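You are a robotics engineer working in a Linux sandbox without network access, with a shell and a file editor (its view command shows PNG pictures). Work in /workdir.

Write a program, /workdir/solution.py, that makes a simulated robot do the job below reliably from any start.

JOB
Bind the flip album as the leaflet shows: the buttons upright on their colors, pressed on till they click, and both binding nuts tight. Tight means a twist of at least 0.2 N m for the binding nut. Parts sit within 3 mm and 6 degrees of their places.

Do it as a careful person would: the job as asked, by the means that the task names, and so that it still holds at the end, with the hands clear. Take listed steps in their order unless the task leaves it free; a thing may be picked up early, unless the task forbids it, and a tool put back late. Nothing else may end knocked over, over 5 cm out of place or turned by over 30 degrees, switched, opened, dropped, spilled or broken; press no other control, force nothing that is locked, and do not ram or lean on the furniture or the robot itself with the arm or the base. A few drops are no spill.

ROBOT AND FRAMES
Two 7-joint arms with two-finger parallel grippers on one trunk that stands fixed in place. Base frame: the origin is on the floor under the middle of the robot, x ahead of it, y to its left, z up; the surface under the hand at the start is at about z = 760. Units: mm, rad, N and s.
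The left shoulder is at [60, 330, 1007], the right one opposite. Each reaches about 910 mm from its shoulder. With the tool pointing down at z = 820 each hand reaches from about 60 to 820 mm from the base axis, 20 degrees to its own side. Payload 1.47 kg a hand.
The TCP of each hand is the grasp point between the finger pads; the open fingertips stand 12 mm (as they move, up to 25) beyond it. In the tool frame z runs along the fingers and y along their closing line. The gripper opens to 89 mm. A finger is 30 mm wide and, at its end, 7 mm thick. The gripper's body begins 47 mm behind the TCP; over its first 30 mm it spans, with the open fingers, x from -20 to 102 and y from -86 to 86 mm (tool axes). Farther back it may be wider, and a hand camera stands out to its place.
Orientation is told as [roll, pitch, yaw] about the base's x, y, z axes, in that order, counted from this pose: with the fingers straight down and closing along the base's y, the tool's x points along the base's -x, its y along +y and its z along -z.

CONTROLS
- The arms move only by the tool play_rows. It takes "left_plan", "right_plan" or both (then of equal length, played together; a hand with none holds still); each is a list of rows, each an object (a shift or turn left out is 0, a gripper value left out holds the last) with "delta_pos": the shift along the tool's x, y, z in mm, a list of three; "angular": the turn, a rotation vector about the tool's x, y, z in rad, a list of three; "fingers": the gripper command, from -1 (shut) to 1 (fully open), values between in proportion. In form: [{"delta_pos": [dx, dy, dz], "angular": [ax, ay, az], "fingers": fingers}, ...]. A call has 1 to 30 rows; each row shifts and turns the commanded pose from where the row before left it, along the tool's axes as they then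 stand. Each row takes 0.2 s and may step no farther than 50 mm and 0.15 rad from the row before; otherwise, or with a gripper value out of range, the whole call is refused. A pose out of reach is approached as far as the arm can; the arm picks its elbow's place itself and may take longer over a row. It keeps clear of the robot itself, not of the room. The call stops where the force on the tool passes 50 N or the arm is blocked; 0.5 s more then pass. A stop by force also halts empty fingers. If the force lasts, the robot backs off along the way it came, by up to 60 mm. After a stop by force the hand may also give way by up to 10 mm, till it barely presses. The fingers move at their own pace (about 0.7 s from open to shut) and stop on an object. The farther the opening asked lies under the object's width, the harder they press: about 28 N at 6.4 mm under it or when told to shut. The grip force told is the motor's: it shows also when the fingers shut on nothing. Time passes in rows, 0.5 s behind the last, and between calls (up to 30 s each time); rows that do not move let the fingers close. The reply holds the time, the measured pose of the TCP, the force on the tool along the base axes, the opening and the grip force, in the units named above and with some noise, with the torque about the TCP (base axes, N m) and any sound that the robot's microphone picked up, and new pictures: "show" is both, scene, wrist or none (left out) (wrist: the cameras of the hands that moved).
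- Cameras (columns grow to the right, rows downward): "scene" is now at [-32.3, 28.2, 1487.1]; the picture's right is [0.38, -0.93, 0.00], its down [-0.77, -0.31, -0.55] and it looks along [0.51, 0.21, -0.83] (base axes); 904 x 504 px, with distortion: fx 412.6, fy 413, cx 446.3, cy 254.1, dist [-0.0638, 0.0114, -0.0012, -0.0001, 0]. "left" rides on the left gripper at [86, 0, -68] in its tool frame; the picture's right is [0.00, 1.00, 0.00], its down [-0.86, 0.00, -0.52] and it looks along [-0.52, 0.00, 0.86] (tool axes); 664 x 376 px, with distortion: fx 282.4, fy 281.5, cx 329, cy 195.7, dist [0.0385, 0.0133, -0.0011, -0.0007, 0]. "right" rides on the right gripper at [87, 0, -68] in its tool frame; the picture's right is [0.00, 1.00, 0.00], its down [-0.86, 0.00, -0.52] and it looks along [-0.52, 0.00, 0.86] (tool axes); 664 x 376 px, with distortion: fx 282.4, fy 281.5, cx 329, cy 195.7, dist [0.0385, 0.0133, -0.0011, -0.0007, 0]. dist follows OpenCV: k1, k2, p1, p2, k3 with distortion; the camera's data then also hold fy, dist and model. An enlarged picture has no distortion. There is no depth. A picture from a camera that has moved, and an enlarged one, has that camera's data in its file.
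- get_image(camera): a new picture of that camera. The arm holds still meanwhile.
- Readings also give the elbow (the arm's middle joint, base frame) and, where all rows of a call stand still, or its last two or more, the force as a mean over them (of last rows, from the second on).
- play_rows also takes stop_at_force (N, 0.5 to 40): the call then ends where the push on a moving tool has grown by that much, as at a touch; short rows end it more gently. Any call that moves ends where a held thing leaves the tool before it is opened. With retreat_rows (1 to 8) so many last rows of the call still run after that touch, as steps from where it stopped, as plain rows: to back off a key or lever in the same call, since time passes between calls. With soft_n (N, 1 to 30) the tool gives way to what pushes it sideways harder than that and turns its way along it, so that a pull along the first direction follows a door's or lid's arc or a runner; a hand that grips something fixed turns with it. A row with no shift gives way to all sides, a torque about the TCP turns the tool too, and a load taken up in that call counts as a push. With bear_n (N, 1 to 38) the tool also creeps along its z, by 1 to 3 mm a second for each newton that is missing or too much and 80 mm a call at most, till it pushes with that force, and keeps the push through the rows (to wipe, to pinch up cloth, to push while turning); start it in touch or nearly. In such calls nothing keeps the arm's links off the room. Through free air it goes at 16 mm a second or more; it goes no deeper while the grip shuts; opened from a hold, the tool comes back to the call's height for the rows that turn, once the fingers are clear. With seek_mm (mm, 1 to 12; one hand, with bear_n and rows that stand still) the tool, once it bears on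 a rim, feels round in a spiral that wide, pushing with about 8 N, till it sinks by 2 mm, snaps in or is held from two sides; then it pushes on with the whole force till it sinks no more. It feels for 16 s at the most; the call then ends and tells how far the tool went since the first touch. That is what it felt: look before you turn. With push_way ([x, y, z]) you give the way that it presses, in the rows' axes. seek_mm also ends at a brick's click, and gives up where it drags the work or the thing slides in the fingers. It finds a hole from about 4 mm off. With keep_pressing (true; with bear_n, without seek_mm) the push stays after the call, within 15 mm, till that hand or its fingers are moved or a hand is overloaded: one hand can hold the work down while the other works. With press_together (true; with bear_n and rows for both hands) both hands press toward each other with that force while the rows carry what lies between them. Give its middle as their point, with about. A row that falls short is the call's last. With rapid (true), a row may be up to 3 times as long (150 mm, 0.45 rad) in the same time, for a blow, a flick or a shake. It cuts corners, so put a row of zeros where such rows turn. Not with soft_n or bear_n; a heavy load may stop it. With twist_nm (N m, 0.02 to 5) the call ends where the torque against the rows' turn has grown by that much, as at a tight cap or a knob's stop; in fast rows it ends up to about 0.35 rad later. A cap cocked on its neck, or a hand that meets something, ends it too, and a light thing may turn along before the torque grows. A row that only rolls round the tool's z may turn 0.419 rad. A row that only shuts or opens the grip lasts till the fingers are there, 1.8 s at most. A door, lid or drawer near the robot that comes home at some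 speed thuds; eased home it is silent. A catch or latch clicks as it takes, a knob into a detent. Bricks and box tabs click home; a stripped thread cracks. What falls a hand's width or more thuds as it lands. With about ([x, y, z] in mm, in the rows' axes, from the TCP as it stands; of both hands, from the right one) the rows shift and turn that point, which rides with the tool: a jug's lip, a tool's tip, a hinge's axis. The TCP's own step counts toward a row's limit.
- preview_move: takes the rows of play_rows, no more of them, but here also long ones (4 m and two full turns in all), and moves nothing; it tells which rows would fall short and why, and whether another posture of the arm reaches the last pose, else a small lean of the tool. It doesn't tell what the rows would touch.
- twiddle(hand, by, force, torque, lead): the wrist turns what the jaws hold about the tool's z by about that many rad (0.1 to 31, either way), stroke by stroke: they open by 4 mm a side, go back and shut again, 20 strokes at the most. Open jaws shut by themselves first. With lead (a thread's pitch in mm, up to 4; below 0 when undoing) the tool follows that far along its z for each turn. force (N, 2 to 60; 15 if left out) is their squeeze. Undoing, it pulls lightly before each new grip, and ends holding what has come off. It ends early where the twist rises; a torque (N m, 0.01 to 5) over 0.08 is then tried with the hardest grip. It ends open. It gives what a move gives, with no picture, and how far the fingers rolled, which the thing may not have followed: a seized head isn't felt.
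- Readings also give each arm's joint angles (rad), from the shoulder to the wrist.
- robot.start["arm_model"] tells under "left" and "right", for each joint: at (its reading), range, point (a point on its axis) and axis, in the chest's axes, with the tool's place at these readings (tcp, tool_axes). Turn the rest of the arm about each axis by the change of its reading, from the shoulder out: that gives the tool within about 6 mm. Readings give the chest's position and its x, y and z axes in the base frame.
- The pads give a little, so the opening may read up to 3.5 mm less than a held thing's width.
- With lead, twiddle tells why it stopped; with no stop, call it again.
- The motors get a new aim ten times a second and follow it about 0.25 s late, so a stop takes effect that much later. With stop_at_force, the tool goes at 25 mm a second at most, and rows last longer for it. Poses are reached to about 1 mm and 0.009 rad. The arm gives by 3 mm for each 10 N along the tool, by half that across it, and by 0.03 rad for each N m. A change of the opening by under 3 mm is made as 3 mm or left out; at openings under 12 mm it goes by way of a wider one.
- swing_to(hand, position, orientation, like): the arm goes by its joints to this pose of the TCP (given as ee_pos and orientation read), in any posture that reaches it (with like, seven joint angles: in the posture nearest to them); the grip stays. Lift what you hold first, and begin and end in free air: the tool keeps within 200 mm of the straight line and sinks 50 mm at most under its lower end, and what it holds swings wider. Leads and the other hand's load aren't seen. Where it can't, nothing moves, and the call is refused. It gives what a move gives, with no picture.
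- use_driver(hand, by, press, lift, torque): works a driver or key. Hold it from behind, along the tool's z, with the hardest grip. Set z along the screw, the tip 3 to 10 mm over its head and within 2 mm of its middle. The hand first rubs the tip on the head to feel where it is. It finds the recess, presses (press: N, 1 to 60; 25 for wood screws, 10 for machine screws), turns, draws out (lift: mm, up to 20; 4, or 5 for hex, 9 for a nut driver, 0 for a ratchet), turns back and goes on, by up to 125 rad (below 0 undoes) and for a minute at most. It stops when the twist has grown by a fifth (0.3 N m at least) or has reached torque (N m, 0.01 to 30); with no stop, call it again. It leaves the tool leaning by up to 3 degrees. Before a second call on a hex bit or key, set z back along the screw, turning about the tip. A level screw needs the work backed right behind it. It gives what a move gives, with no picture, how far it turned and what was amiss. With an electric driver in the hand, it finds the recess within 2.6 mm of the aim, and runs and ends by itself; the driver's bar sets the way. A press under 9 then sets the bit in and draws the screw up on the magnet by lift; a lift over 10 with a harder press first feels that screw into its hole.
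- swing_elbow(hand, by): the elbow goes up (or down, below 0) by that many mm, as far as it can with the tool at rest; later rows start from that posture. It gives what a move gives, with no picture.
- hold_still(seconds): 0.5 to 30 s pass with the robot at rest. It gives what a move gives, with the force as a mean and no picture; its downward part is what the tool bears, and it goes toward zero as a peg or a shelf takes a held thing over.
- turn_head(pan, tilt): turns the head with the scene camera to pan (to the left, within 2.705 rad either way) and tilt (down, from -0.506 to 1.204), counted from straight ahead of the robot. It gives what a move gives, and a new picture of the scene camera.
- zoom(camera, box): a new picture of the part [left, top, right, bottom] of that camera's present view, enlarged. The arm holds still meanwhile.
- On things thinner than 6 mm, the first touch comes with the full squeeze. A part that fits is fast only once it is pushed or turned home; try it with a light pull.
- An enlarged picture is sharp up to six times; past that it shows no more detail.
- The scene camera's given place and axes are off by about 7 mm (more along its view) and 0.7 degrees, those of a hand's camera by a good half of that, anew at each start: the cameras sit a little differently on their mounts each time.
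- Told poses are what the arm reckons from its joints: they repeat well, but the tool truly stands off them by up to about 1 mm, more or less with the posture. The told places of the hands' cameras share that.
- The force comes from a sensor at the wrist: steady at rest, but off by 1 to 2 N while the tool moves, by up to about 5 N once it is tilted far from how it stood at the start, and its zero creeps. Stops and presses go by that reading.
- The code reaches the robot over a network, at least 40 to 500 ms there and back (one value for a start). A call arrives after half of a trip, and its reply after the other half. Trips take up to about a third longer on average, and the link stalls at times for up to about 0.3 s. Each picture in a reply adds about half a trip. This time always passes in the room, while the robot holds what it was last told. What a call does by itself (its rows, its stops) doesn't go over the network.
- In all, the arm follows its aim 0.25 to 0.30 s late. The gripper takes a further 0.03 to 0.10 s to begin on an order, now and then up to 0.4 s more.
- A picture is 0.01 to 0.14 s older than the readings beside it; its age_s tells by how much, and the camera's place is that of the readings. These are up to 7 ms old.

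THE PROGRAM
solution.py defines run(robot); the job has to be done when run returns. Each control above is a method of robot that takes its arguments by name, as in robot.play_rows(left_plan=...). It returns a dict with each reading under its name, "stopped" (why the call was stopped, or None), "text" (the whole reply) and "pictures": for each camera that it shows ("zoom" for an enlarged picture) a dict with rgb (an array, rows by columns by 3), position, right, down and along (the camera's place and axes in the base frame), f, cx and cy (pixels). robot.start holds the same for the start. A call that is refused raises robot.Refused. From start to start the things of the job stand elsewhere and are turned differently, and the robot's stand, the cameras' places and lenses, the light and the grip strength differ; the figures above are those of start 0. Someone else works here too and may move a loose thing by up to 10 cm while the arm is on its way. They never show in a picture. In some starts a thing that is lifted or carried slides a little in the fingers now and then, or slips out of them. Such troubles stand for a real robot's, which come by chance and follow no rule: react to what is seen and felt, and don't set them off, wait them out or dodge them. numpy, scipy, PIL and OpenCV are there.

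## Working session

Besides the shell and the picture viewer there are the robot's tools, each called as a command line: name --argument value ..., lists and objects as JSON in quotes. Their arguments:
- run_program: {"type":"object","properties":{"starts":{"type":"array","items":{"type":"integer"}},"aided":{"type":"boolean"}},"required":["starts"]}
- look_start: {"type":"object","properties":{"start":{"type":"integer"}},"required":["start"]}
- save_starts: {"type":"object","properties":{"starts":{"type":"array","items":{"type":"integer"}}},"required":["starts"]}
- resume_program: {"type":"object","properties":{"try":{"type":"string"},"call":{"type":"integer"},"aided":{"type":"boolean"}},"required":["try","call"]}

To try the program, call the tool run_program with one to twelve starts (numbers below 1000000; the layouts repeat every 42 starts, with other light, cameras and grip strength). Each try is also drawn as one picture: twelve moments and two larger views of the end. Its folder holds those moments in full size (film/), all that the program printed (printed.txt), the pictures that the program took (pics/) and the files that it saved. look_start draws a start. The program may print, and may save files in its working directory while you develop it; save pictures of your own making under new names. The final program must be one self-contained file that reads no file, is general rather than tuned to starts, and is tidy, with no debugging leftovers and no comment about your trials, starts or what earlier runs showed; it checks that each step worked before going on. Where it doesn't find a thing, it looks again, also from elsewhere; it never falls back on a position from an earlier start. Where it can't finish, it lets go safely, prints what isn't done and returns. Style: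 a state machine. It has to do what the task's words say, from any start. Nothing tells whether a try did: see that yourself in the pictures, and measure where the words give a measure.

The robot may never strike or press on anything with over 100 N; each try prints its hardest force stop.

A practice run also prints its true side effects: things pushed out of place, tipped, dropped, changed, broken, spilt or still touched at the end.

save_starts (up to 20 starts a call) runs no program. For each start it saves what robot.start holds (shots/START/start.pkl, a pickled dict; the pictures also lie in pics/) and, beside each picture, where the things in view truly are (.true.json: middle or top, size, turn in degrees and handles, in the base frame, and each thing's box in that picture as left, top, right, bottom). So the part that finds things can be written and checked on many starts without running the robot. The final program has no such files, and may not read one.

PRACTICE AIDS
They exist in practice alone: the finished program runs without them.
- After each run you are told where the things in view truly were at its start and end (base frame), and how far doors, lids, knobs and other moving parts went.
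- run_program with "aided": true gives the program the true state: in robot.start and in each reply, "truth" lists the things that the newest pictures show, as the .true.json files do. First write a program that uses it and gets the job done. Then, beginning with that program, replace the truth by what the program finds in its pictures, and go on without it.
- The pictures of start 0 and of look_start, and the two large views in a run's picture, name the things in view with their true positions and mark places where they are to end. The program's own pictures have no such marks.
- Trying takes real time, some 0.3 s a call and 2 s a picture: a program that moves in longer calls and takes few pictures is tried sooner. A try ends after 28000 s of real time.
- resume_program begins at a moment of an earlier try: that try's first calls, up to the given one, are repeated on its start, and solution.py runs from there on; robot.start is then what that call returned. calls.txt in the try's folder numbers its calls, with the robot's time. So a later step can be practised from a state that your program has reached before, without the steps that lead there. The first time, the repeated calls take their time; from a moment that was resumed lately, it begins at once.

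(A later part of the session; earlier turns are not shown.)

View /workdir/pics/m.png

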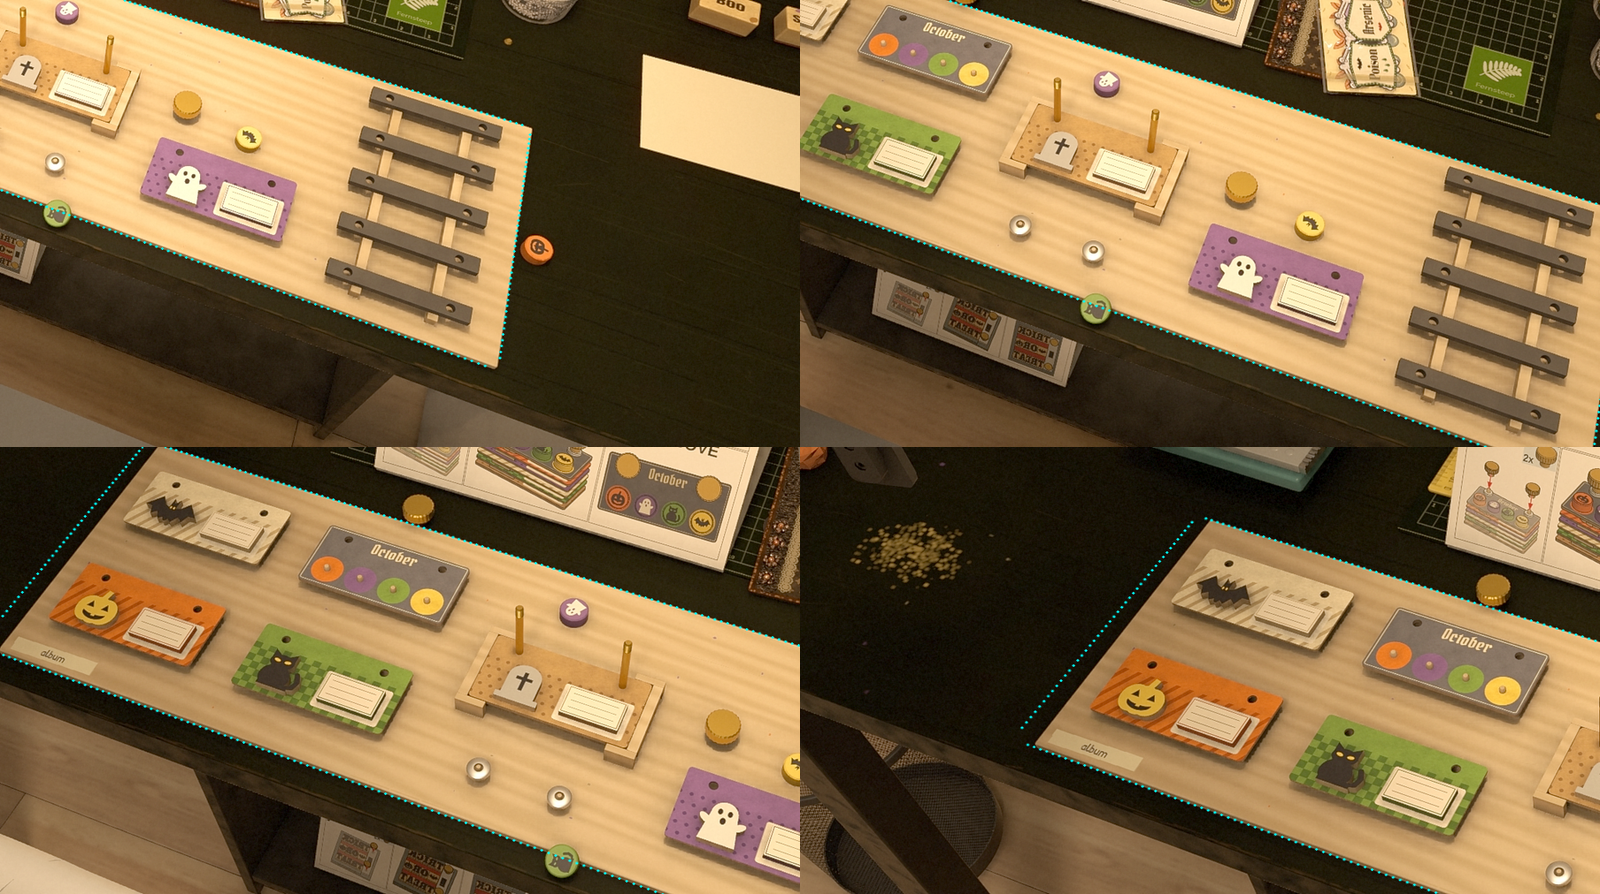

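```bash
cd /workdir && ls -la . src dev && wc -l src/* && cat src/00_head.py src/10_geometry.py src/15_outline.py
```

```text
.:
total 68
drwxr-xr-x  8 agent agent  4096 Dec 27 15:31 .
drwxr-xr-x 22 root  root   4096 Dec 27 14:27 ..
drwxr-xr-x  2 agent agent  4096 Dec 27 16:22 dev
drwxr-xr-x  2 agent agent  4096 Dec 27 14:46 pics
drwxr-xr-x 51 agent agent  4096 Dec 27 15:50 runs
drwxr-xr-x 22 agent agent  4096 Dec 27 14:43 shots
-rw-r--r--  1 agent agent 33739 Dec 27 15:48 solution.py
drwxr-xr-x  2 agent agent  4096 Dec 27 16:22 src
drwxr-xr-x  3 agent agent  4096 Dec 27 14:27 start0

dev:
total 220
drwxr-xr-x 2 agent agent 4096 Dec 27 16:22 .
drwxr-xr-x 8 agent agent 4096 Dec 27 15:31 ..
-rw-r--r-- 1 agent agent 2925 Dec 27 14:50 base.py
-rw-r--r-- 1 agent agent 1436 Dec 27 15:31 c1.py
-rw-r--r-- 1 agent agent 1127 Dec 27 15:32 c2.py
-rw-r--r-- 1 agent agent 3485 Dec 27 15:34 c3.py
-rw-r--r-- 1 agent agent  775 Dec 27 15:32 c4.py
-rw-r--r-- 1 agent agent  616 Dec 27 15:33 c5.py
-rw-r--r-- 1 agent agent  377 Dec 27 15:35 c6.py
-rw-r--r-- 1 agent agent 1461 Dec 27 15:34 calib_joint.pkl
-rw-r--r-- 1 agent agent 1461 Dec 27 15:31 calib_page.pkl
-rw-r--r-- 1 agent agent  176 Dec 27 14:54 e0.npy
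-rw-r--r-- 1 agent agent  176 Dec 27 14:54 e_cam.npy
-rw-r--r-- 1 agent agent  176 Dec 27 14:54 e_ee.npy
-rw-r--r-- 1 agent agent 4450 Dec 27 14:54 fit0.py
-rw-r--r-- 1 agent agent 3024 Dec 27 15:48 g1.py
-rw-r--r-- 1 agent agent 1882 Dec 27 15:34 lib.py
-rw-r--r-- 1 agent agent  735 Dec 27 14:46 mont.py
-rw-r--r-- 1 agent agent  998 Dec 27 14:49 ortho.py
-rw-r--r-- 1 agent agent 1801 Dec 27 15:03 phys.py
-rw-r--r-- 1 agent agent 1612 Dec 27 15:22 phys0.py
-rw-r--r-- 1 agent agent 1213 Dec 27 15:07 phys2.py
-rw-r--r-- 1 agent agent  595 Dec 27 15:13 phys3.py
-rw-r--r-- 1 agent agent 2490 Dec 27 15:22 phys4.py
-rw-r--r-- 1 agent agent  587 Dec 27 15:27 phys5.py
-rw-r--r-- 1 agent agent  569 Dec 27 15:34 phys6.py
-rw-r--r-- 1 agent agent 1428 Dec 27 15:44 s1.py
-rw-r--r-- 1 agent agent 1783 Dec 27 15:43 s2.py
-rw-r--r-- 1 agent agent 1480 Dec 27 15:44 s3.py
-rw-r--r-- 1 agent agent 1479 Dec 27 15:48 s4.py
-rw-r--r-- 1 agent agent  743 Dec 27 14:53 show.py
-rw-r--r-- 1 agent agent  762 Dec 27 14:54 t1.py
-rw-r--r-- 1 agent agent 1829 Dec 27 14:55 t2.py
-rw-r--r-- 1 agent agent  288 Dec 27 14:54 t3.py
-rw-r--r-- 1 agent agent 1156 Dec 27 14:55 t4.py
-rw-r--r-- 1 agent agent 1353 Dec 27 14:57 t5.py
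-rw-r--r-- 1 agent agent 1356 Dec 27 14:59 t6.py
-rw-r--r-- 1 agent agent 1016 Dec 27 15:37 tt.py
-rw-r--r-- 1 agent agent  550 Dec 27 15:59 u1.py
-rw-r--r-- 1 agent agent  721 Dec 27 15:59 u2.py
-rw-r--r-- 1 agent agent 1634 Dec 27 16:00 u3.py
-rw-r--r-- 1 agent agent 1067 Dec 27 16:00 u4.py
-rw-r--r-- 1 agent agent  524 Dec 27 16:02 u5.py
-rw-r--r-- 1 agent agent  424 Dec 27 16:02 u6.py
-rw-r--r-- 1 agent agent 1714 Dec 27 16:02 u7.py
-rw-r--r-- 1 agent agent 1272 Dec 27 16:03 u8.py
-rw-r--r-- 1 agent agent 1513 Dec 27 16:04 u9.py
-rw-r--r-- 1 agent agent  393 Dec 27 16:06 v1.py
-rw-r--r-- 1 agent agent 1870 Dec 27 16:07 v2.py
-rw-r--r-- 1 agent agent 1160 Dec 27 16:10 v3.py
-rw-r--r-- 1 agent agent  968 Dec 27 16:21 v4.py
-rw-r--r-- 1 agent agent  870 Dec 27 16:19 v5.py
-rw-r--r-- 1 agent agent 1017 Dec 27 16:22 v6.py
-rw-r--r-- 1 agent agent  246 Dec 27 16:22 v7.py

src:
total 64
drwxr-xr-x 2 agent agent 4096 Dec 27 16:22 .
drwxr-xr-x 8 agent agent 4096 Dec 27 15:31 ..
-rw-r--r-- 1 agent agent 2092 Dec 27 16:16 00_head.py
-rw-r--r-- 1 agent agent 1505 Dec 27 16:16 10_geometry.py
-rw-r--r-- 1 agent agent 3658 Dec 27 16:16 15_outline.py
-rw-r--r-- 1 agent agent 9403 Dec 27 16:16 20_view.py
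-rw-r--r-- 1 agent agent 8123 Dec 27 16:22 30_parts.py
-rw-r--r-- 1 agent agent 3023 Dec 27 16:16 35_bench.py
-rw-r--r-- 1 agent agent 8459 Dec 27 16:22 40_survey.py
-rw-r--r-- 1 agent agent 7976 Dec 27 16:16 50_hand.py
   53 src/00_head.py
   62 src/10_geometry.py
   83 src/15_outline.py
  178 src/20_view.py
  174 src/30_parts.py
   76 src/35_bench.py
  157 src/40_survey.py
  171 src/50_hand.py
  954 total
"""Binds the flip album as its leaflet shows.

The head camera finds the board and the parts on and round it. Each part is then measured with a hand
camera, picked up, measured again in the fingers, and put in its place under force control; a look at
the album confirms each step. A part that lies badly or out of the placing hand's reach is first set
down on a free spot of the board. Units: mm, rad, N and N m; poses are 4 x 4 matrices in the base frame.
"""
from collections import Counter, namedtuple
from functools import lru_cache
from itertools import product

import cv2
import numpy as np
from scipy.spatial.transform import Rotation

# The workplace
TABLE_Z = 760.0
BOARD_HALF = (114.4, 405.0)
BOARD_DEPTH = 6.0
BOARD_Z = TABLE_Z + BOARD_DEPTH
RISER_Z = BOARD_Z + 9           # pages, spacers and washers are laid out on risers
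CLUTTER_X = BOARD_HALF[0] + 30  # flat things lie this far behind the board's middle,
WALL_X = BOARD_HALF[0] + 40     # and from here on things stand that lean away from it
WALL_SLOPE = 0.3

# The album, whose frame lies in the middle of the back cover's top face, with x toward the posts
ALBUM_Z = BOARD_Z + 14.8
POST_X, POST_Y, POST_HEIGHT = 20.0, 40.0, 53.1
PEG_X, PEG_HEIGHT = -13.0, 4.4
THREAD_PITCH, NUT_TEETH = 1.0, 24
NUT_ENTRY = 3.0                 # how far a nut slides over its post before the thread begins
NUT_TORQUE, PROOF_TORQUE = 0.35, 0.27

# The robot
SHOULDER = np.array([60.0, 330.0, 1007.0])
WRIST_LENGTH, SHOULDER_OFFSET, ARM_LENGTH = 247.0, 76.0, 630.0
MAX_ROLL = 2.7                  # of the last joint, either way
FULL_OPENING = 89.0
CAMERA_PLACE, CAMERA_TILT = (86.5, 0, -67.5), 0.544
DOWN = np.diag([-1.0, 1.0, -1.0, 1.0])
PARK = np.array([330.0, 540.0, 1060.0])

# Handling
SQUEEZE, RELEASE = 7.0, 5.0     # the opening asked under a part's width to hold it, and over it to let go
CLEARANCE = 10.0                # over everything on the way
LOWEST_TRAVEL = BOARD_Z + 26
TOUCH, PRESS = 4.0, 26.0
MAX_SETBACKS = 12               # in one step of the leaflet

# Pictures
FAINTEST_EDGE, FAIR_EDGE, CLEAR_EDGE = 0.8, 3.0, 5.0


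# ---------------------------------------------------------------- poses (4 x 4, mm and rad)

def pose(place=(0, 0, 0), turn=(0, 0, 0)):
    """The pose with that origin, turned by that rotation vector."""
    T = np.eye(4)
    T[:3, :3] = cv2.Rodrigues(np.array(turn, float))[0]
    T[:3, 3] = place
    return T


def level(x, y, z, yaw=0.0):
    return pose((x, y, z), (0, 0, yaw))


def shifted(T, by):
    return pose(by) @ T


def moved(T, points):
    return np.asarray(points, float) @ T[:3, :3].T + T[:3, 3]


def turn_of(T):
    return Rotation.from_matrix(T[:3, :3]).as_rotvec()


def yaw_of(T):
    """The turn about the vertical that is left once the lean of a z-up pose is taken out."""
    return np.arctan2(T[1, 0] - T[0, 1], T[0, 0] + T[1, 1])


def lean_of(T):
    """The level rotation vector that tips the vertical onto the pose's z."""
    return turn_of(T @ pose(turn=(0, 0, -yaw_of(T))))


def tilt_of(T):
    return np.arccos(np.clip(T[2, 2], -1, 1))


def wrapped(angle):
    return (angle + np.pi) % (2 * np.pi) - np.pi


def apart(A, B):
    """The level distance between two poses."""
    return np.hypot(*(A[:2, 3] - B[:2, 3]))


def levelled(T, z=None):
    return level(T[0, 3], T[1, 3], T[2, 3] if z is None else z, yaw_of(T))


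def raised(T, by):
    return shifted(T, (0, 0, by))


def ring(radius, count):
    """Level vectors of that length, evenly all round."""
    return [radius * np.array([np.cos(a), np.sin(a), 0]) for a in np.arange(count) * 2 * np.pi / count]


# ---------------------------------------------------------------- outlines (points, tangents) and solids

def joined(*outlines):
    return tuple(np.vstack(group) for group in zip(*outlines))


def line(a, b, pitch=2.0):
    a, b = np.array(a, float), np.array(b, float)
    length = np.linalg.norm(b - a)
    n = max(1, round(length / pitch))
    return a + (np.arange(n)[:, None] + 0.5) / n * (b - a), np.tile((b - a) / length, (n, 1))


def polygon(corners, pitch=0.55):
    points = np.array([(*map(float, corner.split(',')), 0) for corner in corners.split()])
    return joined(*(line(a, b, pitch) for a, b in zip(points, np.roll(points, 1, 0))))


def arc(x, y, z, radius, middle=0.0, half=np.pi, pitch=1.0):
    n = max(6, round(2 * half * radius / pitch))
    a = middle + half * (2 * (np.arange(n) + 0.5) / n - 1)
    return (np.c_[x + radius * np.cos(a), y + radius * np.sin(a), np.full(n, z)],
            np.c_[-np.sin(a), np.cos(a), np.zeros(n)])


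def box(x, y, z, half_x, half_y, corner=3.0, pitch=2.0, eye=None, depth=0.0):
    """A level rectangle; with eye and depth, the silhouette of the block under it."""
    sides = []
    for s in (-1, 1):
        zx, zy = (z - depth * (eye is not None and s * (eye[k] - (x, y)[k]) > (half_x, half_y)[k]) for k in (0, 1))
        sides += [line((x + s * half_x, y - half_y + corner, zx), (x + s * half_x, y + half_y - corner, zx), pitch),
                  line((x - half_x + corner, y + s * half_y, zy), (x + half_x - corner, y + s * half_y, zy), pitch)]
    return joined(*sides)


def facing(eye, x, y, radius):
    """The middle and the half width (angles) of the side of an upright cylinder that shows from eye."""
    away = np.hypot(eye[0] - x, eye[1] - y)
    return np.arctan2(eye[1] - y, eye[0] - x), np.arccos(min(0.99, radius / max(away, 1e-6)))


def flanks(eye, x, y, top, bottom, radius):
    """The two lines that bound an upright cylinder as seen from eye."""
    toward, half = facing(eye, x, y, radius)
    spots = [(x + radius * np.cos(toward + s * half), y + radius * np.sin(toward + s * half)) for s in (-1, 1)]
    return joined(*(line((*spot, top), (*spot, bottom), 1.0) for spot in spots))


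def drum(eye, radius, top, bottom):
    """The silhouette of a cylinder about the z axis."""
    toward, half = facing(eye, 0, 0, radius)
    rims = [arc(0, 0, z, radius, toward + np.pi, np.pi - half) if shown else arc(0, 0, z, radius, toward, half)
            for z, shown in ((top, eye[2] > top), (bottom, eye[2] < bottom))]
    return joined(*rims, flanks(eye, 0, 0, top, bottom, radius))


def knurl(z, radius, middle=0.0, half=np.pi):
    """A toothed rim about the z axis."""
    a = np.arange(2 * NUT_TEETH + 1) * np.pi / NUT_TEETH
    corners = radius * (1 - 0.045 * (np.arange(len(a)) % 2))[:, None] * np.c_[np.cos(a), np.sin(a), 0 * a] + (0, 0, z)
    sides, shown = np.diff(corners, axis=0), np.abs(wrapped(a[1:] - middle)) <= half
    return (corners[:-1] + sides / 2)[shown], (sides / np.linalg.norm(sides, axis=1, keepdims=True))[shown]


def span(low, high, pitch):
    return np.linspace(low, high, int(np.ceil(abs(high - low) / pitch)) + 1)


def lattice(xs, ys, zs):
    return np.stack(np.meshgrid(xs, ys, zs), -1).reshape(-1, 3)


def block(x, y, half_x, half_y, top, bottom=None):
    """Points that fill a block."""
    return lattice(span(x - half_x, x + half_x, 0.9), span(y - half_y, y + half_y, 0.9),
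                   span(top, top if bottom is None else bottom, 3.0))


def cylinder(x, y, radius, top, bottom=None):
    points = block(x, y, radius, radius, top, bottom)
    return points[np.hypot(points[:, 0] - x, points[:, 1] - y) <= radius + 0.2]
```

```bash
cd /workdir && cat src/20_view.py src/30_parts.py
```

```text
# ---------------------------------------------------------------- pictures and edge fitting

def told_camera(picture):
    u, _, v = np.linalg.svd(np.array([picture['right'], picture['down'], picture['along']]).T)
    T = pose(picture['position'])
    T[:3, :3] = u @ v
    return T


class View:
    """A picture, free of distortion, and the pose of the camera that took it."""

    def __init__(self, picture, camera=None):
        self.camera = told_camera(picture) if camera is None else camera
        self.f = picture['f']
        self.centre = np.array([picture['cx'], picture['cy']])
        self.rgb = np.ascontiguousarray(picture['rgb'])
        if picture.get('dist') is not None:
            lens = np.array([[self.f, 0, picture['cx']], [0, self.f, picture['cy']], [0, 0, 1]])
            actual = lens.copy()
            actual[1, 1] = picture.get('fy', self.f)
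            self.rgb = cv2.undistort(self.rgb, actual, np.array(picture['dist'], float), None, lens)
        self.size = np.array(self.rgb.shape[1::-1])
        self.tone = toned(self.rgb, 1.0)
        self.hidden = np.zeros(self.rgb.shape[:2], np.uint8)

    def project(self, points):
        d = (np.asarray(points, float) - self.camera[:3, 3]) @ self.camera[:3, :3]
        return d[..., :2] / np.maximum(d[..., 2:], 1.0) * self.f + self.centre

    def shows(self, uv, border=3):
        inside = np.all((uv >= border) & (uv < self.size - 1 - border), axis=-1)
        u, v = np.moveaxis(np.clip(uv, 0, self.size - 1).astype(int), -1, 0)
        return inside & (self.hidden[v, u] == 0)

    def hide(self, points):
        hull = cv2.convexHull(np.clip(self.project(points), -1e4, 1e4).astype(np.int32))
        cv2.fillConvexPoly(self.hidden, hull, 1)

    def slid(self, T, z):
        """The pose that looks the same as T but lies at height z."""
        ray = T[:3, 3] - self.camera[:3, 3]
        return shifted(T, ray * (z - T[2, 3]) / ray[2])

    def mm_per_pixel(self, point):
        return (point - self.camera[:3, 3]) @ self.camera[:3, 2] / self.f

    def flattened(self, T, half, step):
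        """The plane z = 0 of T as seen from above (rows along x, columns along y), and where it shows."""
        xs, ys = (np.arange(-round(h / step), round(h / step) + 1) * step for h in half)
        uv = self.project(moved(T, np.stack(np.broadcast_arrays(xs[:, None], ys[None], 0.0), -1)))
        shrink = step / self.mm_per_pixel(T[:3, 3])
        source = cv2.GaussianBlur(self.rgb, (0, 0), 0.35 * shrink) if shrink > 1.5 else self.rgb
        flat = cv2.remap(source, uv.astype(np.float32), None, cv2.INTER_LINEAR, borderMode=cv2.BORDER_REPLICATE)
        return flat, self.shows(uv)

    def edges(self, points, tangents, reach):
        """For each model point: the image normal, the offset along it to the best edge, whether the
        point is in sight, and how clear that edge is (0 to 1)."""
        uv = self.project(points)
        along = self.project(points + 0.01 * tangents) - uv
        along /= np.linalg.norm(along, axis=1, keepdims=True) + 1e-12
        normal = along[:, ::-1] * (1, -1)
        steps = np.arange(-reach - 1.5, reach + 1.6, 0.5)
        line = uv[:, None] + steps[None, :, None] * normal[:, None]
        profile = np.mean([cv2.remap(self.tone, (line + k * along[:, None]).astype(np.float32), None,
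                                     cv2.INTER_LINEAR, borderMode=cv2.BORDER_REPLICATE)
                           for k in (-3, -1.5, 0, 1.5, 3)], axis=0)
        slope = np.linalg.norm(profile[:, 2:] - profile[:, :-2], axis=2)
        steps, middle = steps[2:-2], slope[:, 1:-1]
        peak = (middle >= slope[:, :-2]) & (middle >= slope[:, 2:]) & (middle > FAINTEST_EDGE)
        merit = peak * np.sqrt(middle) * np.exp(-(steps / reach) ** 2)
        i, j = np.arange(len(uv)), merit.argmax(1)
        a, b, c = slope[i, j], slope[i, j + 1], slope[i, j + 2]
        offset = steps[j] + np.clip(0.25 * (a - c) / np.minimum(a - 2 * b + c, -1e-6), -0.5, 0.5)
        shown = self.shows(uv)
        return normal, offset, shown, (shown & (merit[i, j] > 0)) * b * b / (b * b + FAIR_EDGE ** 2)


def toned(rgb, blur):
    """Brightness on a scale on which edges in shadow count nearly as much as lit ones."""
    return cv2.GaussianBlur(16 * np.sqrt(rgb.astype(np.float32) + 4), (0, 0), blur)


def refine(views, outline, T, spread, reaches=(1.2, 0.8, 0.5, 0.4)):
    """Fits the pose T of an outline to the edges in the views.

    outline(view, eye) gives points and tangents in the thing's frame; spread tells how far T may be off
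    (three shifts, three turns); reaches are the search widths in mm. Returns the pose and the share of
    the outline that lies on edges.
    """
    spread = np.array(spread, float)
    nudges = np.eye(6) * (0.05, 0.05, 0.05, 0.001, 0.001, 0.001)
    x = np.zeros(6)
    for reach in (*reaches, reaches[-1]):
        now = T @ pose(x[:3], x[3:])
        rows, gaps, clears, shown_count = [], [], [], 0
        for view in views:
            points, tangents = outline(view, moved(np.linalg.inv(now), view.camera[:3, 3]))
            pixels = max(2.0, reach / view.mm_per_pixel(now[:3, 3]))
            normal, offset, shown, clear = view.edges(moved(now, points), tangents @ now[:3, :3].T, pixels)
            uv = view.project(moved(now, points))
            slopes = [((view.project(moved(T @ pose(*np.split(x + n, 2)), points)) - uv) * normal).sum(1) / n.max()
                      for n in nudges]
            rows.append(np.array(slopes).T)
            gaps.append(offset)
            clears.append(clear)
            shown_count += shown.sum()
        J, gap, clear = np.vstack(rows), np.concatenate(gaps), np.concatenate(clears)
        if clear.sum() < 8:
            return T, 0.0
        step, scale = np.zeros(6), max(0.5, pixels / 4)
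        for _ in range(6):
            weight = clear / (scale ** 2 + (gap - J @ step) ** 2)
            step = np.linalg.solve(J.T @ (J * weight[:, None]) + np.diag(spread ** -2),
                                   J.T @ (gap * weight) - x / spread ** 2)
        x += step
    on_edge = np.abs(gap - J @ step) < max(1.0, 0.15 / views[0].mm_per_pixel(T[:3, 3]))
    return T @ pose(x[:3], x[3:]), clear[on_edge].sum() / shown_count


def edge_field(flat, shown):
    """Edge directions (as the cosine and sine of the doubled angle), at about equal weight for all edges."""
    tone = toned(flat, 0.7)
    dx, dy = (cv2.Sobel(tone, cv2.CV_32F, *order, scale=1 / 8) for order in ((0, 1), (1, 0)))
    weight = cv2.erode(shown.astype(np.uint8), np.ones((5, 5))) / ((dx * dx + dy * dy).sum(2) + CLEAR_EDGE ** 2)
    return [cv2.GaussianBlur((c.sum(2) * weight).astype(np.float32), (0, 0), 0.7)
            for c in (dx * dx - dy * dy, 2 * dx * dy)]


def match(field, step, outline, yaws, eye):
    """How well an outline, as it looks from eye, fits at each cell of an edge field, and at which yaw best."""
    best, best_yaw = np.full(field[0].shape, -1, np.float32), np.zeros(field[0].shape, np.float32)
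    for yaw in yaws:
        spun = level(0, 0, 0, yaw)
        points, tangents = (a @ spun[:3, :3].T for a in outline(eye @ spun[:3, :3]))
        flat, ahead = ((eye + (p - eye) * eye[2] / (eye[2] - p[:, 2:]))[:, :2]
                       for p in (points, points + 0.01 * tangents))
        angle = 2 * np.arctan2(*(ahead - flat).T[::-1]) + np.pi
        cells = np.round(flat / step).astype(int)
        half = np.abs(cells).max(0)
        score = 0
        for channel, weights in zip(field, (np.cos(angle), np.sin(angle))):
            kernel = np.zeros(2 * half + 1, np.float32)
            np.add.at(kernel, tuple((cells + half).T), weights / len(points))
            score = score + cv2.filter2D(channel, -1, kernel, borderType=cv2.BORDER_CONSTANT)
        best_yaw[score > best] = yaw
        best = np.maximum(best, score)
    return best, best_yaw


def peaks(score, step, gap, count):
    """The highest places of a map, at least gap mm apart, as (score, x, y, cell) counted from its middle."""
    score, found = score.copy(), []
    for _ in range(count):
        cell = np.unravel_index(score.argmax(), score.shape)
        found.append((float(score[cell]), *((np.array(cell) - np.array(score.shape) // 2) * step), cell))
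        cv2.circle(score, (int(cell[1]), int(cell[0])), int(gap / step), -9.0, -1)
    return found


def locate(view, outline, guesses, within, yaws, spread, step=0.6, tries=3):
    """Searches round each guessed pose, in its plane, and fits the best finds. Returns pose and score."""
    finds = []
    for guess in guesses:
        eye = moved(np.linalg.inv(guess), view.camera[:3, 3])
        extent = np.max([np.abs(moved(level(0, 0, 0, yaw), outline(eye)[0])) for yaw in yaws], axis=(0, 1))
        field = edge_field(*view.flattened(guess, extent[:2] + extent[2] + within + 2, step))
        score, yaw = match(field, step, outline, yaws, eye)
        near = tuple(slice(n // 2 - int(within / step), n // 2 + int(within / step) + 1) for n in score.shape)
        finds += [(value, guess @ level(x, y, 0, yaw[near][cell]))
                  for value, x, y, cell in peaks(score[near], step, 4 * step, 2)]
    finds.sort(key=lambda find: -find[0])
    reaches = step * np.array([2.0, 1.4, 0.9, 0.7])
    return max((refine([view], lambda _, eye: outline(eye), T, spread, reaches) for _, T in finds[:tries]),
               key=lambda fit: fit[1])


# ---------------------------------------------------------------- the kinds of parts
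# A part's frame lies in the middle of its top face, with x toward the posts once it is in the album.
# Colours are shares of red and green (red, green and blue add up to 3) next to those of the board's wood,
# in dim and in bright light.

# A way to hold a part: the point between the pads, the tool's headings, the part's width there, how far
# the fingertips may go beyond that point, how far the tool may stand off it sideways, and a penalty.
Hold = namedtuple('Hold', 'centre headings width depths offsets cost')
ACROSS = (np.pi / 2, -np.pi / 2)
ALL_ROUND, HALF_ROUND = np.radians(np.arange(0, 360, 15)), np.radians(np.arange(0, 180, 3))


class Kind:
    round = False
    period = 2 * np.pi          # the turn after which it looks the same
    seat_turns = (0.0,)         # the turns at which it may go into the album
    leans = ring(0.14, 4)       # how it may lie when it doesn't lie level
    rights_itself = 0.65        # the tilt from which it still falls level
    seat_tilt = 0.2             # how far the tool may lean when it puts it in place
    least_score = 0.68
    riser = np.zeros((0, 3))

    def middle(self, T):
        return moved(T, (0, 0, -self.depth / 2))

    def unlike(self, colour):
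        return np.min([np.linalg.norm(colour - shade, axis=-1) for shade in self.shades], axis=0)

    def yaws(self, within):
        """The turns to try when its yaw is known to within so much."""
        pitch = min(0.2, self.period / 3) if self.round else 0.035
        return np.arange(-min(within, self.period / 2), min(within, self.period / 2), pitch) + pitch / 2


class Sheet(Kind):
    """A page or the front cover."""

    def __init__(self, name, shades, depth, marks, reliefs, holds=()):
        self.name, self.shades, self.depth = name, shades, depth
        self.edges = joined(box(0, 0, 0, 29, 60), *(arc(POST_X, s * POST_Y, 0, 3.42) for s in (-1, 1)), marks)
        self.body = np.vstack([block(0, 0, 29, 60, 0, -depth), *reliefs])
        self.riser = block(0, 0, 14, 45, -depth)
        self.holds = [Hold((0, 0, -depth), ACROSS, 58, (3.5, 2), (0, -15, 15, -28, 28), 0),
                      Hold((0, 0, -depth), ACROSS, 58, (-0.3,), (0, -15, 15, -28, 28), 3), *holds]

    def outline(self, eye):
        return self.edges


def page(name, *shades):
    return Sheet(name, shades, 1.8, joined(box(-9, -28, 0, 16, 26), box(-9, -28, 6, 10.6, 20.6, 1.0)),
                 [block(-9, -28, 12, 22, 6), cylinder(-9.5, 27, 17, 6), block(-11, 27, 12, 22, 6)],
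                 [Hold((-9, -22, 3), ACROSS, 21.2, (2, 1), (0,), 1.5)])


class Spacer(Kind):
    name, depth, period, seat_turns = 'spacer', 6.0, np.pi, (0.0, np.pi)
    least_score = 0.75
    body = block(0, 0, 7, 56, 0, -6)
    riser = np.vstack([block(0, s * 30, 22, 4, -6) for s in (-1, 1)])
    holds = [Hold((0, 0, -3), ACROSS, 14, (2, 0.5), (0, -8, 8, -16, 16, -30, 30), 0)]

    def outline(self, eye):
        return joined(box(0, 0, 0, 7, 56, 1.0, 1.5, eye, 6.0), *(arc(0, s * POST_Y, 0, 3.45, pitch=0.6) for s in (-1, 1)))


class Washer(Kind):
    name, round, radius, depth, seat_turns = 'washer', True, 8.5, 3.6, ALL_ROUND
    leans, least_score = ring(0.3, 4), 0.6
    shades = ((0.92, 0.97), (0.8, 0.93))
    body = cylinder(0, 0, 8.5, 0, -3.6)
    riser = np.vstack([cylinder(0, 0, 5.5, -3.6), cylinder(0, 0, 2.5, 4)])
    holds = [Hold((0, 0, -2), ALL_ROUND, 17, (2.4, 1.2), (0, -8, 8), 0)]

    def yaws(self, within):
        return (0.0,)

    def outline(self, eye):
        return joined(drum(eye, 8.5, -0.74, -3.4), arc(0, 0, -0.74, 8.5, *facing(eye, 0, 0, 8.5)),
                      arc(0, 0, 0, 3.42, pitch=0.6))


class Button(Kind):
    round, radius, depth = True, 11.0, 10.0
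    leans, seat_tilt, least_score = ring(0.5, 4), 0.1, 0.7
    body = cylinder(0, 0, 11, 0, -10)
    holds = [Hold((0, 0, -5), ACROSS, 22, (3, 1, -1, -2), (0, -8, 8), 0),
             Hold((0, 0, -5), ALL_ROUND, 22, (3, 1, -1, -2), (0, -8, 8), 0.4)]

    def __init__(self, name, shades, peg_y, *icon):
        self.name, self.shades, self.peg_y = name, shades, peg_y
        self.icon = joined(*map(polygon, icon))

    def outline(self, eye):
        return joined(drum(eye, 11, -0.8, -9.6), self.icon)


class Nut(Kind):
    name, round, radius, depth, period, seat_turns = 'nut', True, 12.4, 20.0, 2 * np.pi / NUT_TEETH, ALL_ROUND
    leans, rights_itself, seat_tilt, least_score = ring(0.25, 4), 0.05, 0.08, 0.66
    shades = ((1.42, 1.2), (1.3, 1.18))
    body = np.vstack([cylinder(0, 0, 12.4, 0, -8), cylinder(0, 0, 6, -8, -20)])
    holds = [Hold((0, 0, -4.5), ALL_ROUND, 24.8, (4.5, 2), (0, -8, 8), 0)]

    def outline(self, eye):
        toward, half = facing(eye, 0, 0, 12.4)
        return joined(knurl(0, 11.4), knurl(-1, 12.4), knurl(-8, 12.4, toward, half - 0.1))


BUTTONS = [
    Button('pumpkin button', ((1.6, 0.96), (1.4, 0.95), (1.2, 0.95)), 42,
           '-6.8,3.9 -6.8,1.6 -7.4,0 -6.8,-1.6 -6.8,-3.9 -5.4,-5.7 -3.7,-6.6 -1.9,-6.85 0.9,-6.4 2.3,-5.6 3.5,-4.1 '
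           '3.6,-1.7 3.9,-1.1 7,-1.6 7.2,0 4,0.8 3.6,1.7 3.5,4.1 2.3,5.6 0.9,6.4 -1.9,6.85 -3.7,6.6 -5.4,5.7',
           '-0.95,-3.95 -0.95,-1.3 1.7,-2.65', '-0.95,3.95 -0.95,1.3 1.7,2.65'),
    Button('ghost button', ((0.85, 0.7), (0.95, 0.72)), 14,
           '-7.4,5.55 -7.4,-5.55 -1.5,-4.6 -0.2,-6.4 1.1,-6.9 1.7,-6.3 1.15,-4.2 4.4,-3.75 5.8,-3.1 7,-1.6 7.4,0 '
           '7,1.6 5.8,3.1 4.4,3.75 1.15,4.2 1.7,6.3 1.1,6.9 -0.2,6.4 -1.5,4.6'),
    Button('cat button', ((0.9, 1.36), (0.93, 1.27)), -14,
           '-7.4,-3.9 -6.5,-4.1 -5.9,-5.9 -2.7,-6.9 0.7,-5.5 0.5,-4 -2.8,-5 -4.9,-4.4 -5.4,-2.8 -3.6,-3.2 -1.8,-3.1 '
           '-0.3,-2.3 0.8,-1 2.4,-2.3 7.3,-2.2 5.6,0.4 5.6,3.2 7.3,5.8 2.4,5.9 0.9,4.6 -0.3,6 -2.4,6.8 -4.1,6.8 '
           '-6,6.1 -7.4,6.1'),
    Button('bat button', ((1.24, 1.22), (1.07, 1.17), (0.9, 1.1)), -42,
           '-0.25,-8.3 4.1,-4.6 1.3,-2.4 0.9,-1.2 4.2,-1 2.6,0 4.2,1 0.9,1.2 1.3,2.4 4.1,4.6 -0.25,8.3 -0.35,6.25 '
           '-3.1,5.15 -1.85,3.45 -4.1,2.15 -3.4,0.9 -4.5,0 -3.4,-0.9 -4.1,-2.15 -1.85,-3.45 -3.1,-5.15 -0.35,-6.25')]
BACK_COVER = page('back cover', (1.16, 1.04))
SHEETS = [page('green page', (0.91, 1.37)), page('cream page', (0.9, 0.99)),
          page('purple page', (0.85, 0.68)), page('orange page', (1.63, 0.97), (1.4, 0.95)),
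          Sheet('front cover', ((0.83, 0.91),), 2.6,
                joined(*(arc(PEG_X, button.peg_y, 0, 12.42, pitch=1.5) for button in BUTTONS)),
                [cylinder(PEG_X, button.peg_y, 2.5, PEG_HEIGHT) for button in BUTTONS])]
SPACER, WASHER, NUT = Spacer(), Washer(), Nut()

JIG = np.vstack([block(0, s * 65, 35, 4, 0.5) for s in (-1, 1)]
                + [block(r * 32, s * 58, 3, 11, 0.5) for r in (-1, 1) for s in (-1, 1)]
                + [cylinder(POST_X, s * POST_Y, 3, POST_HEIGHT) for s in (-1, 1)] + [BACK_COVER.body])


def board_outline(eye):
    return box(0, 0, 0, *BOARD_HALF, 5.0, 5.0, eye, BOARD_DEPTH)


def posts_outline(eye):
    return joined(*(edge for s in (-1, 1) for edge in (
        arc(POST_X, s * POST_Y, POST_HEIGHT, 2.0, pitch=0.5),
        flanks(eye, POST_X, s * POST_Y, POST_HEIGHT - 1.5, POST_HEIGHT - 7.5, 2.9))))


def album_outline(eye, steps):
    """The posts and the topmost sheet once so many steps are done."""
    kind, seat = [(BACK_COVER, np.eye(4)), *(step for step in STEPS[:steps] if isinstance(step.kind, Sheet))][-1]
    return joined(posts_outline(eye), (moved(seat, kind.edges[0]), kind.edges[1]))


Step = namedtuple('Step', 'kind seat')


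def leaflet():
    """The steps of the job: each part and its place in the album's frame."""
    z = 0.0
    for sheet in SHEETS:
        yield Step(SPACER, level(POST_X, 0, z + SPACER.depth))
        z += SPACER.depth + sheet.depth
        yield Step(sheet, level(0, 0, z))
    for button in BUTTONS:
        yield Step(button, level(PEG_X, button.peg_y, z + button.depth))
    for kind in (WASHER, NUT):
        z += kind.depth
        for side in (1, -1):
            yield Step(kind, level(POST_X, side * POST_Y, z))


STEPS = list(leaflet())
```

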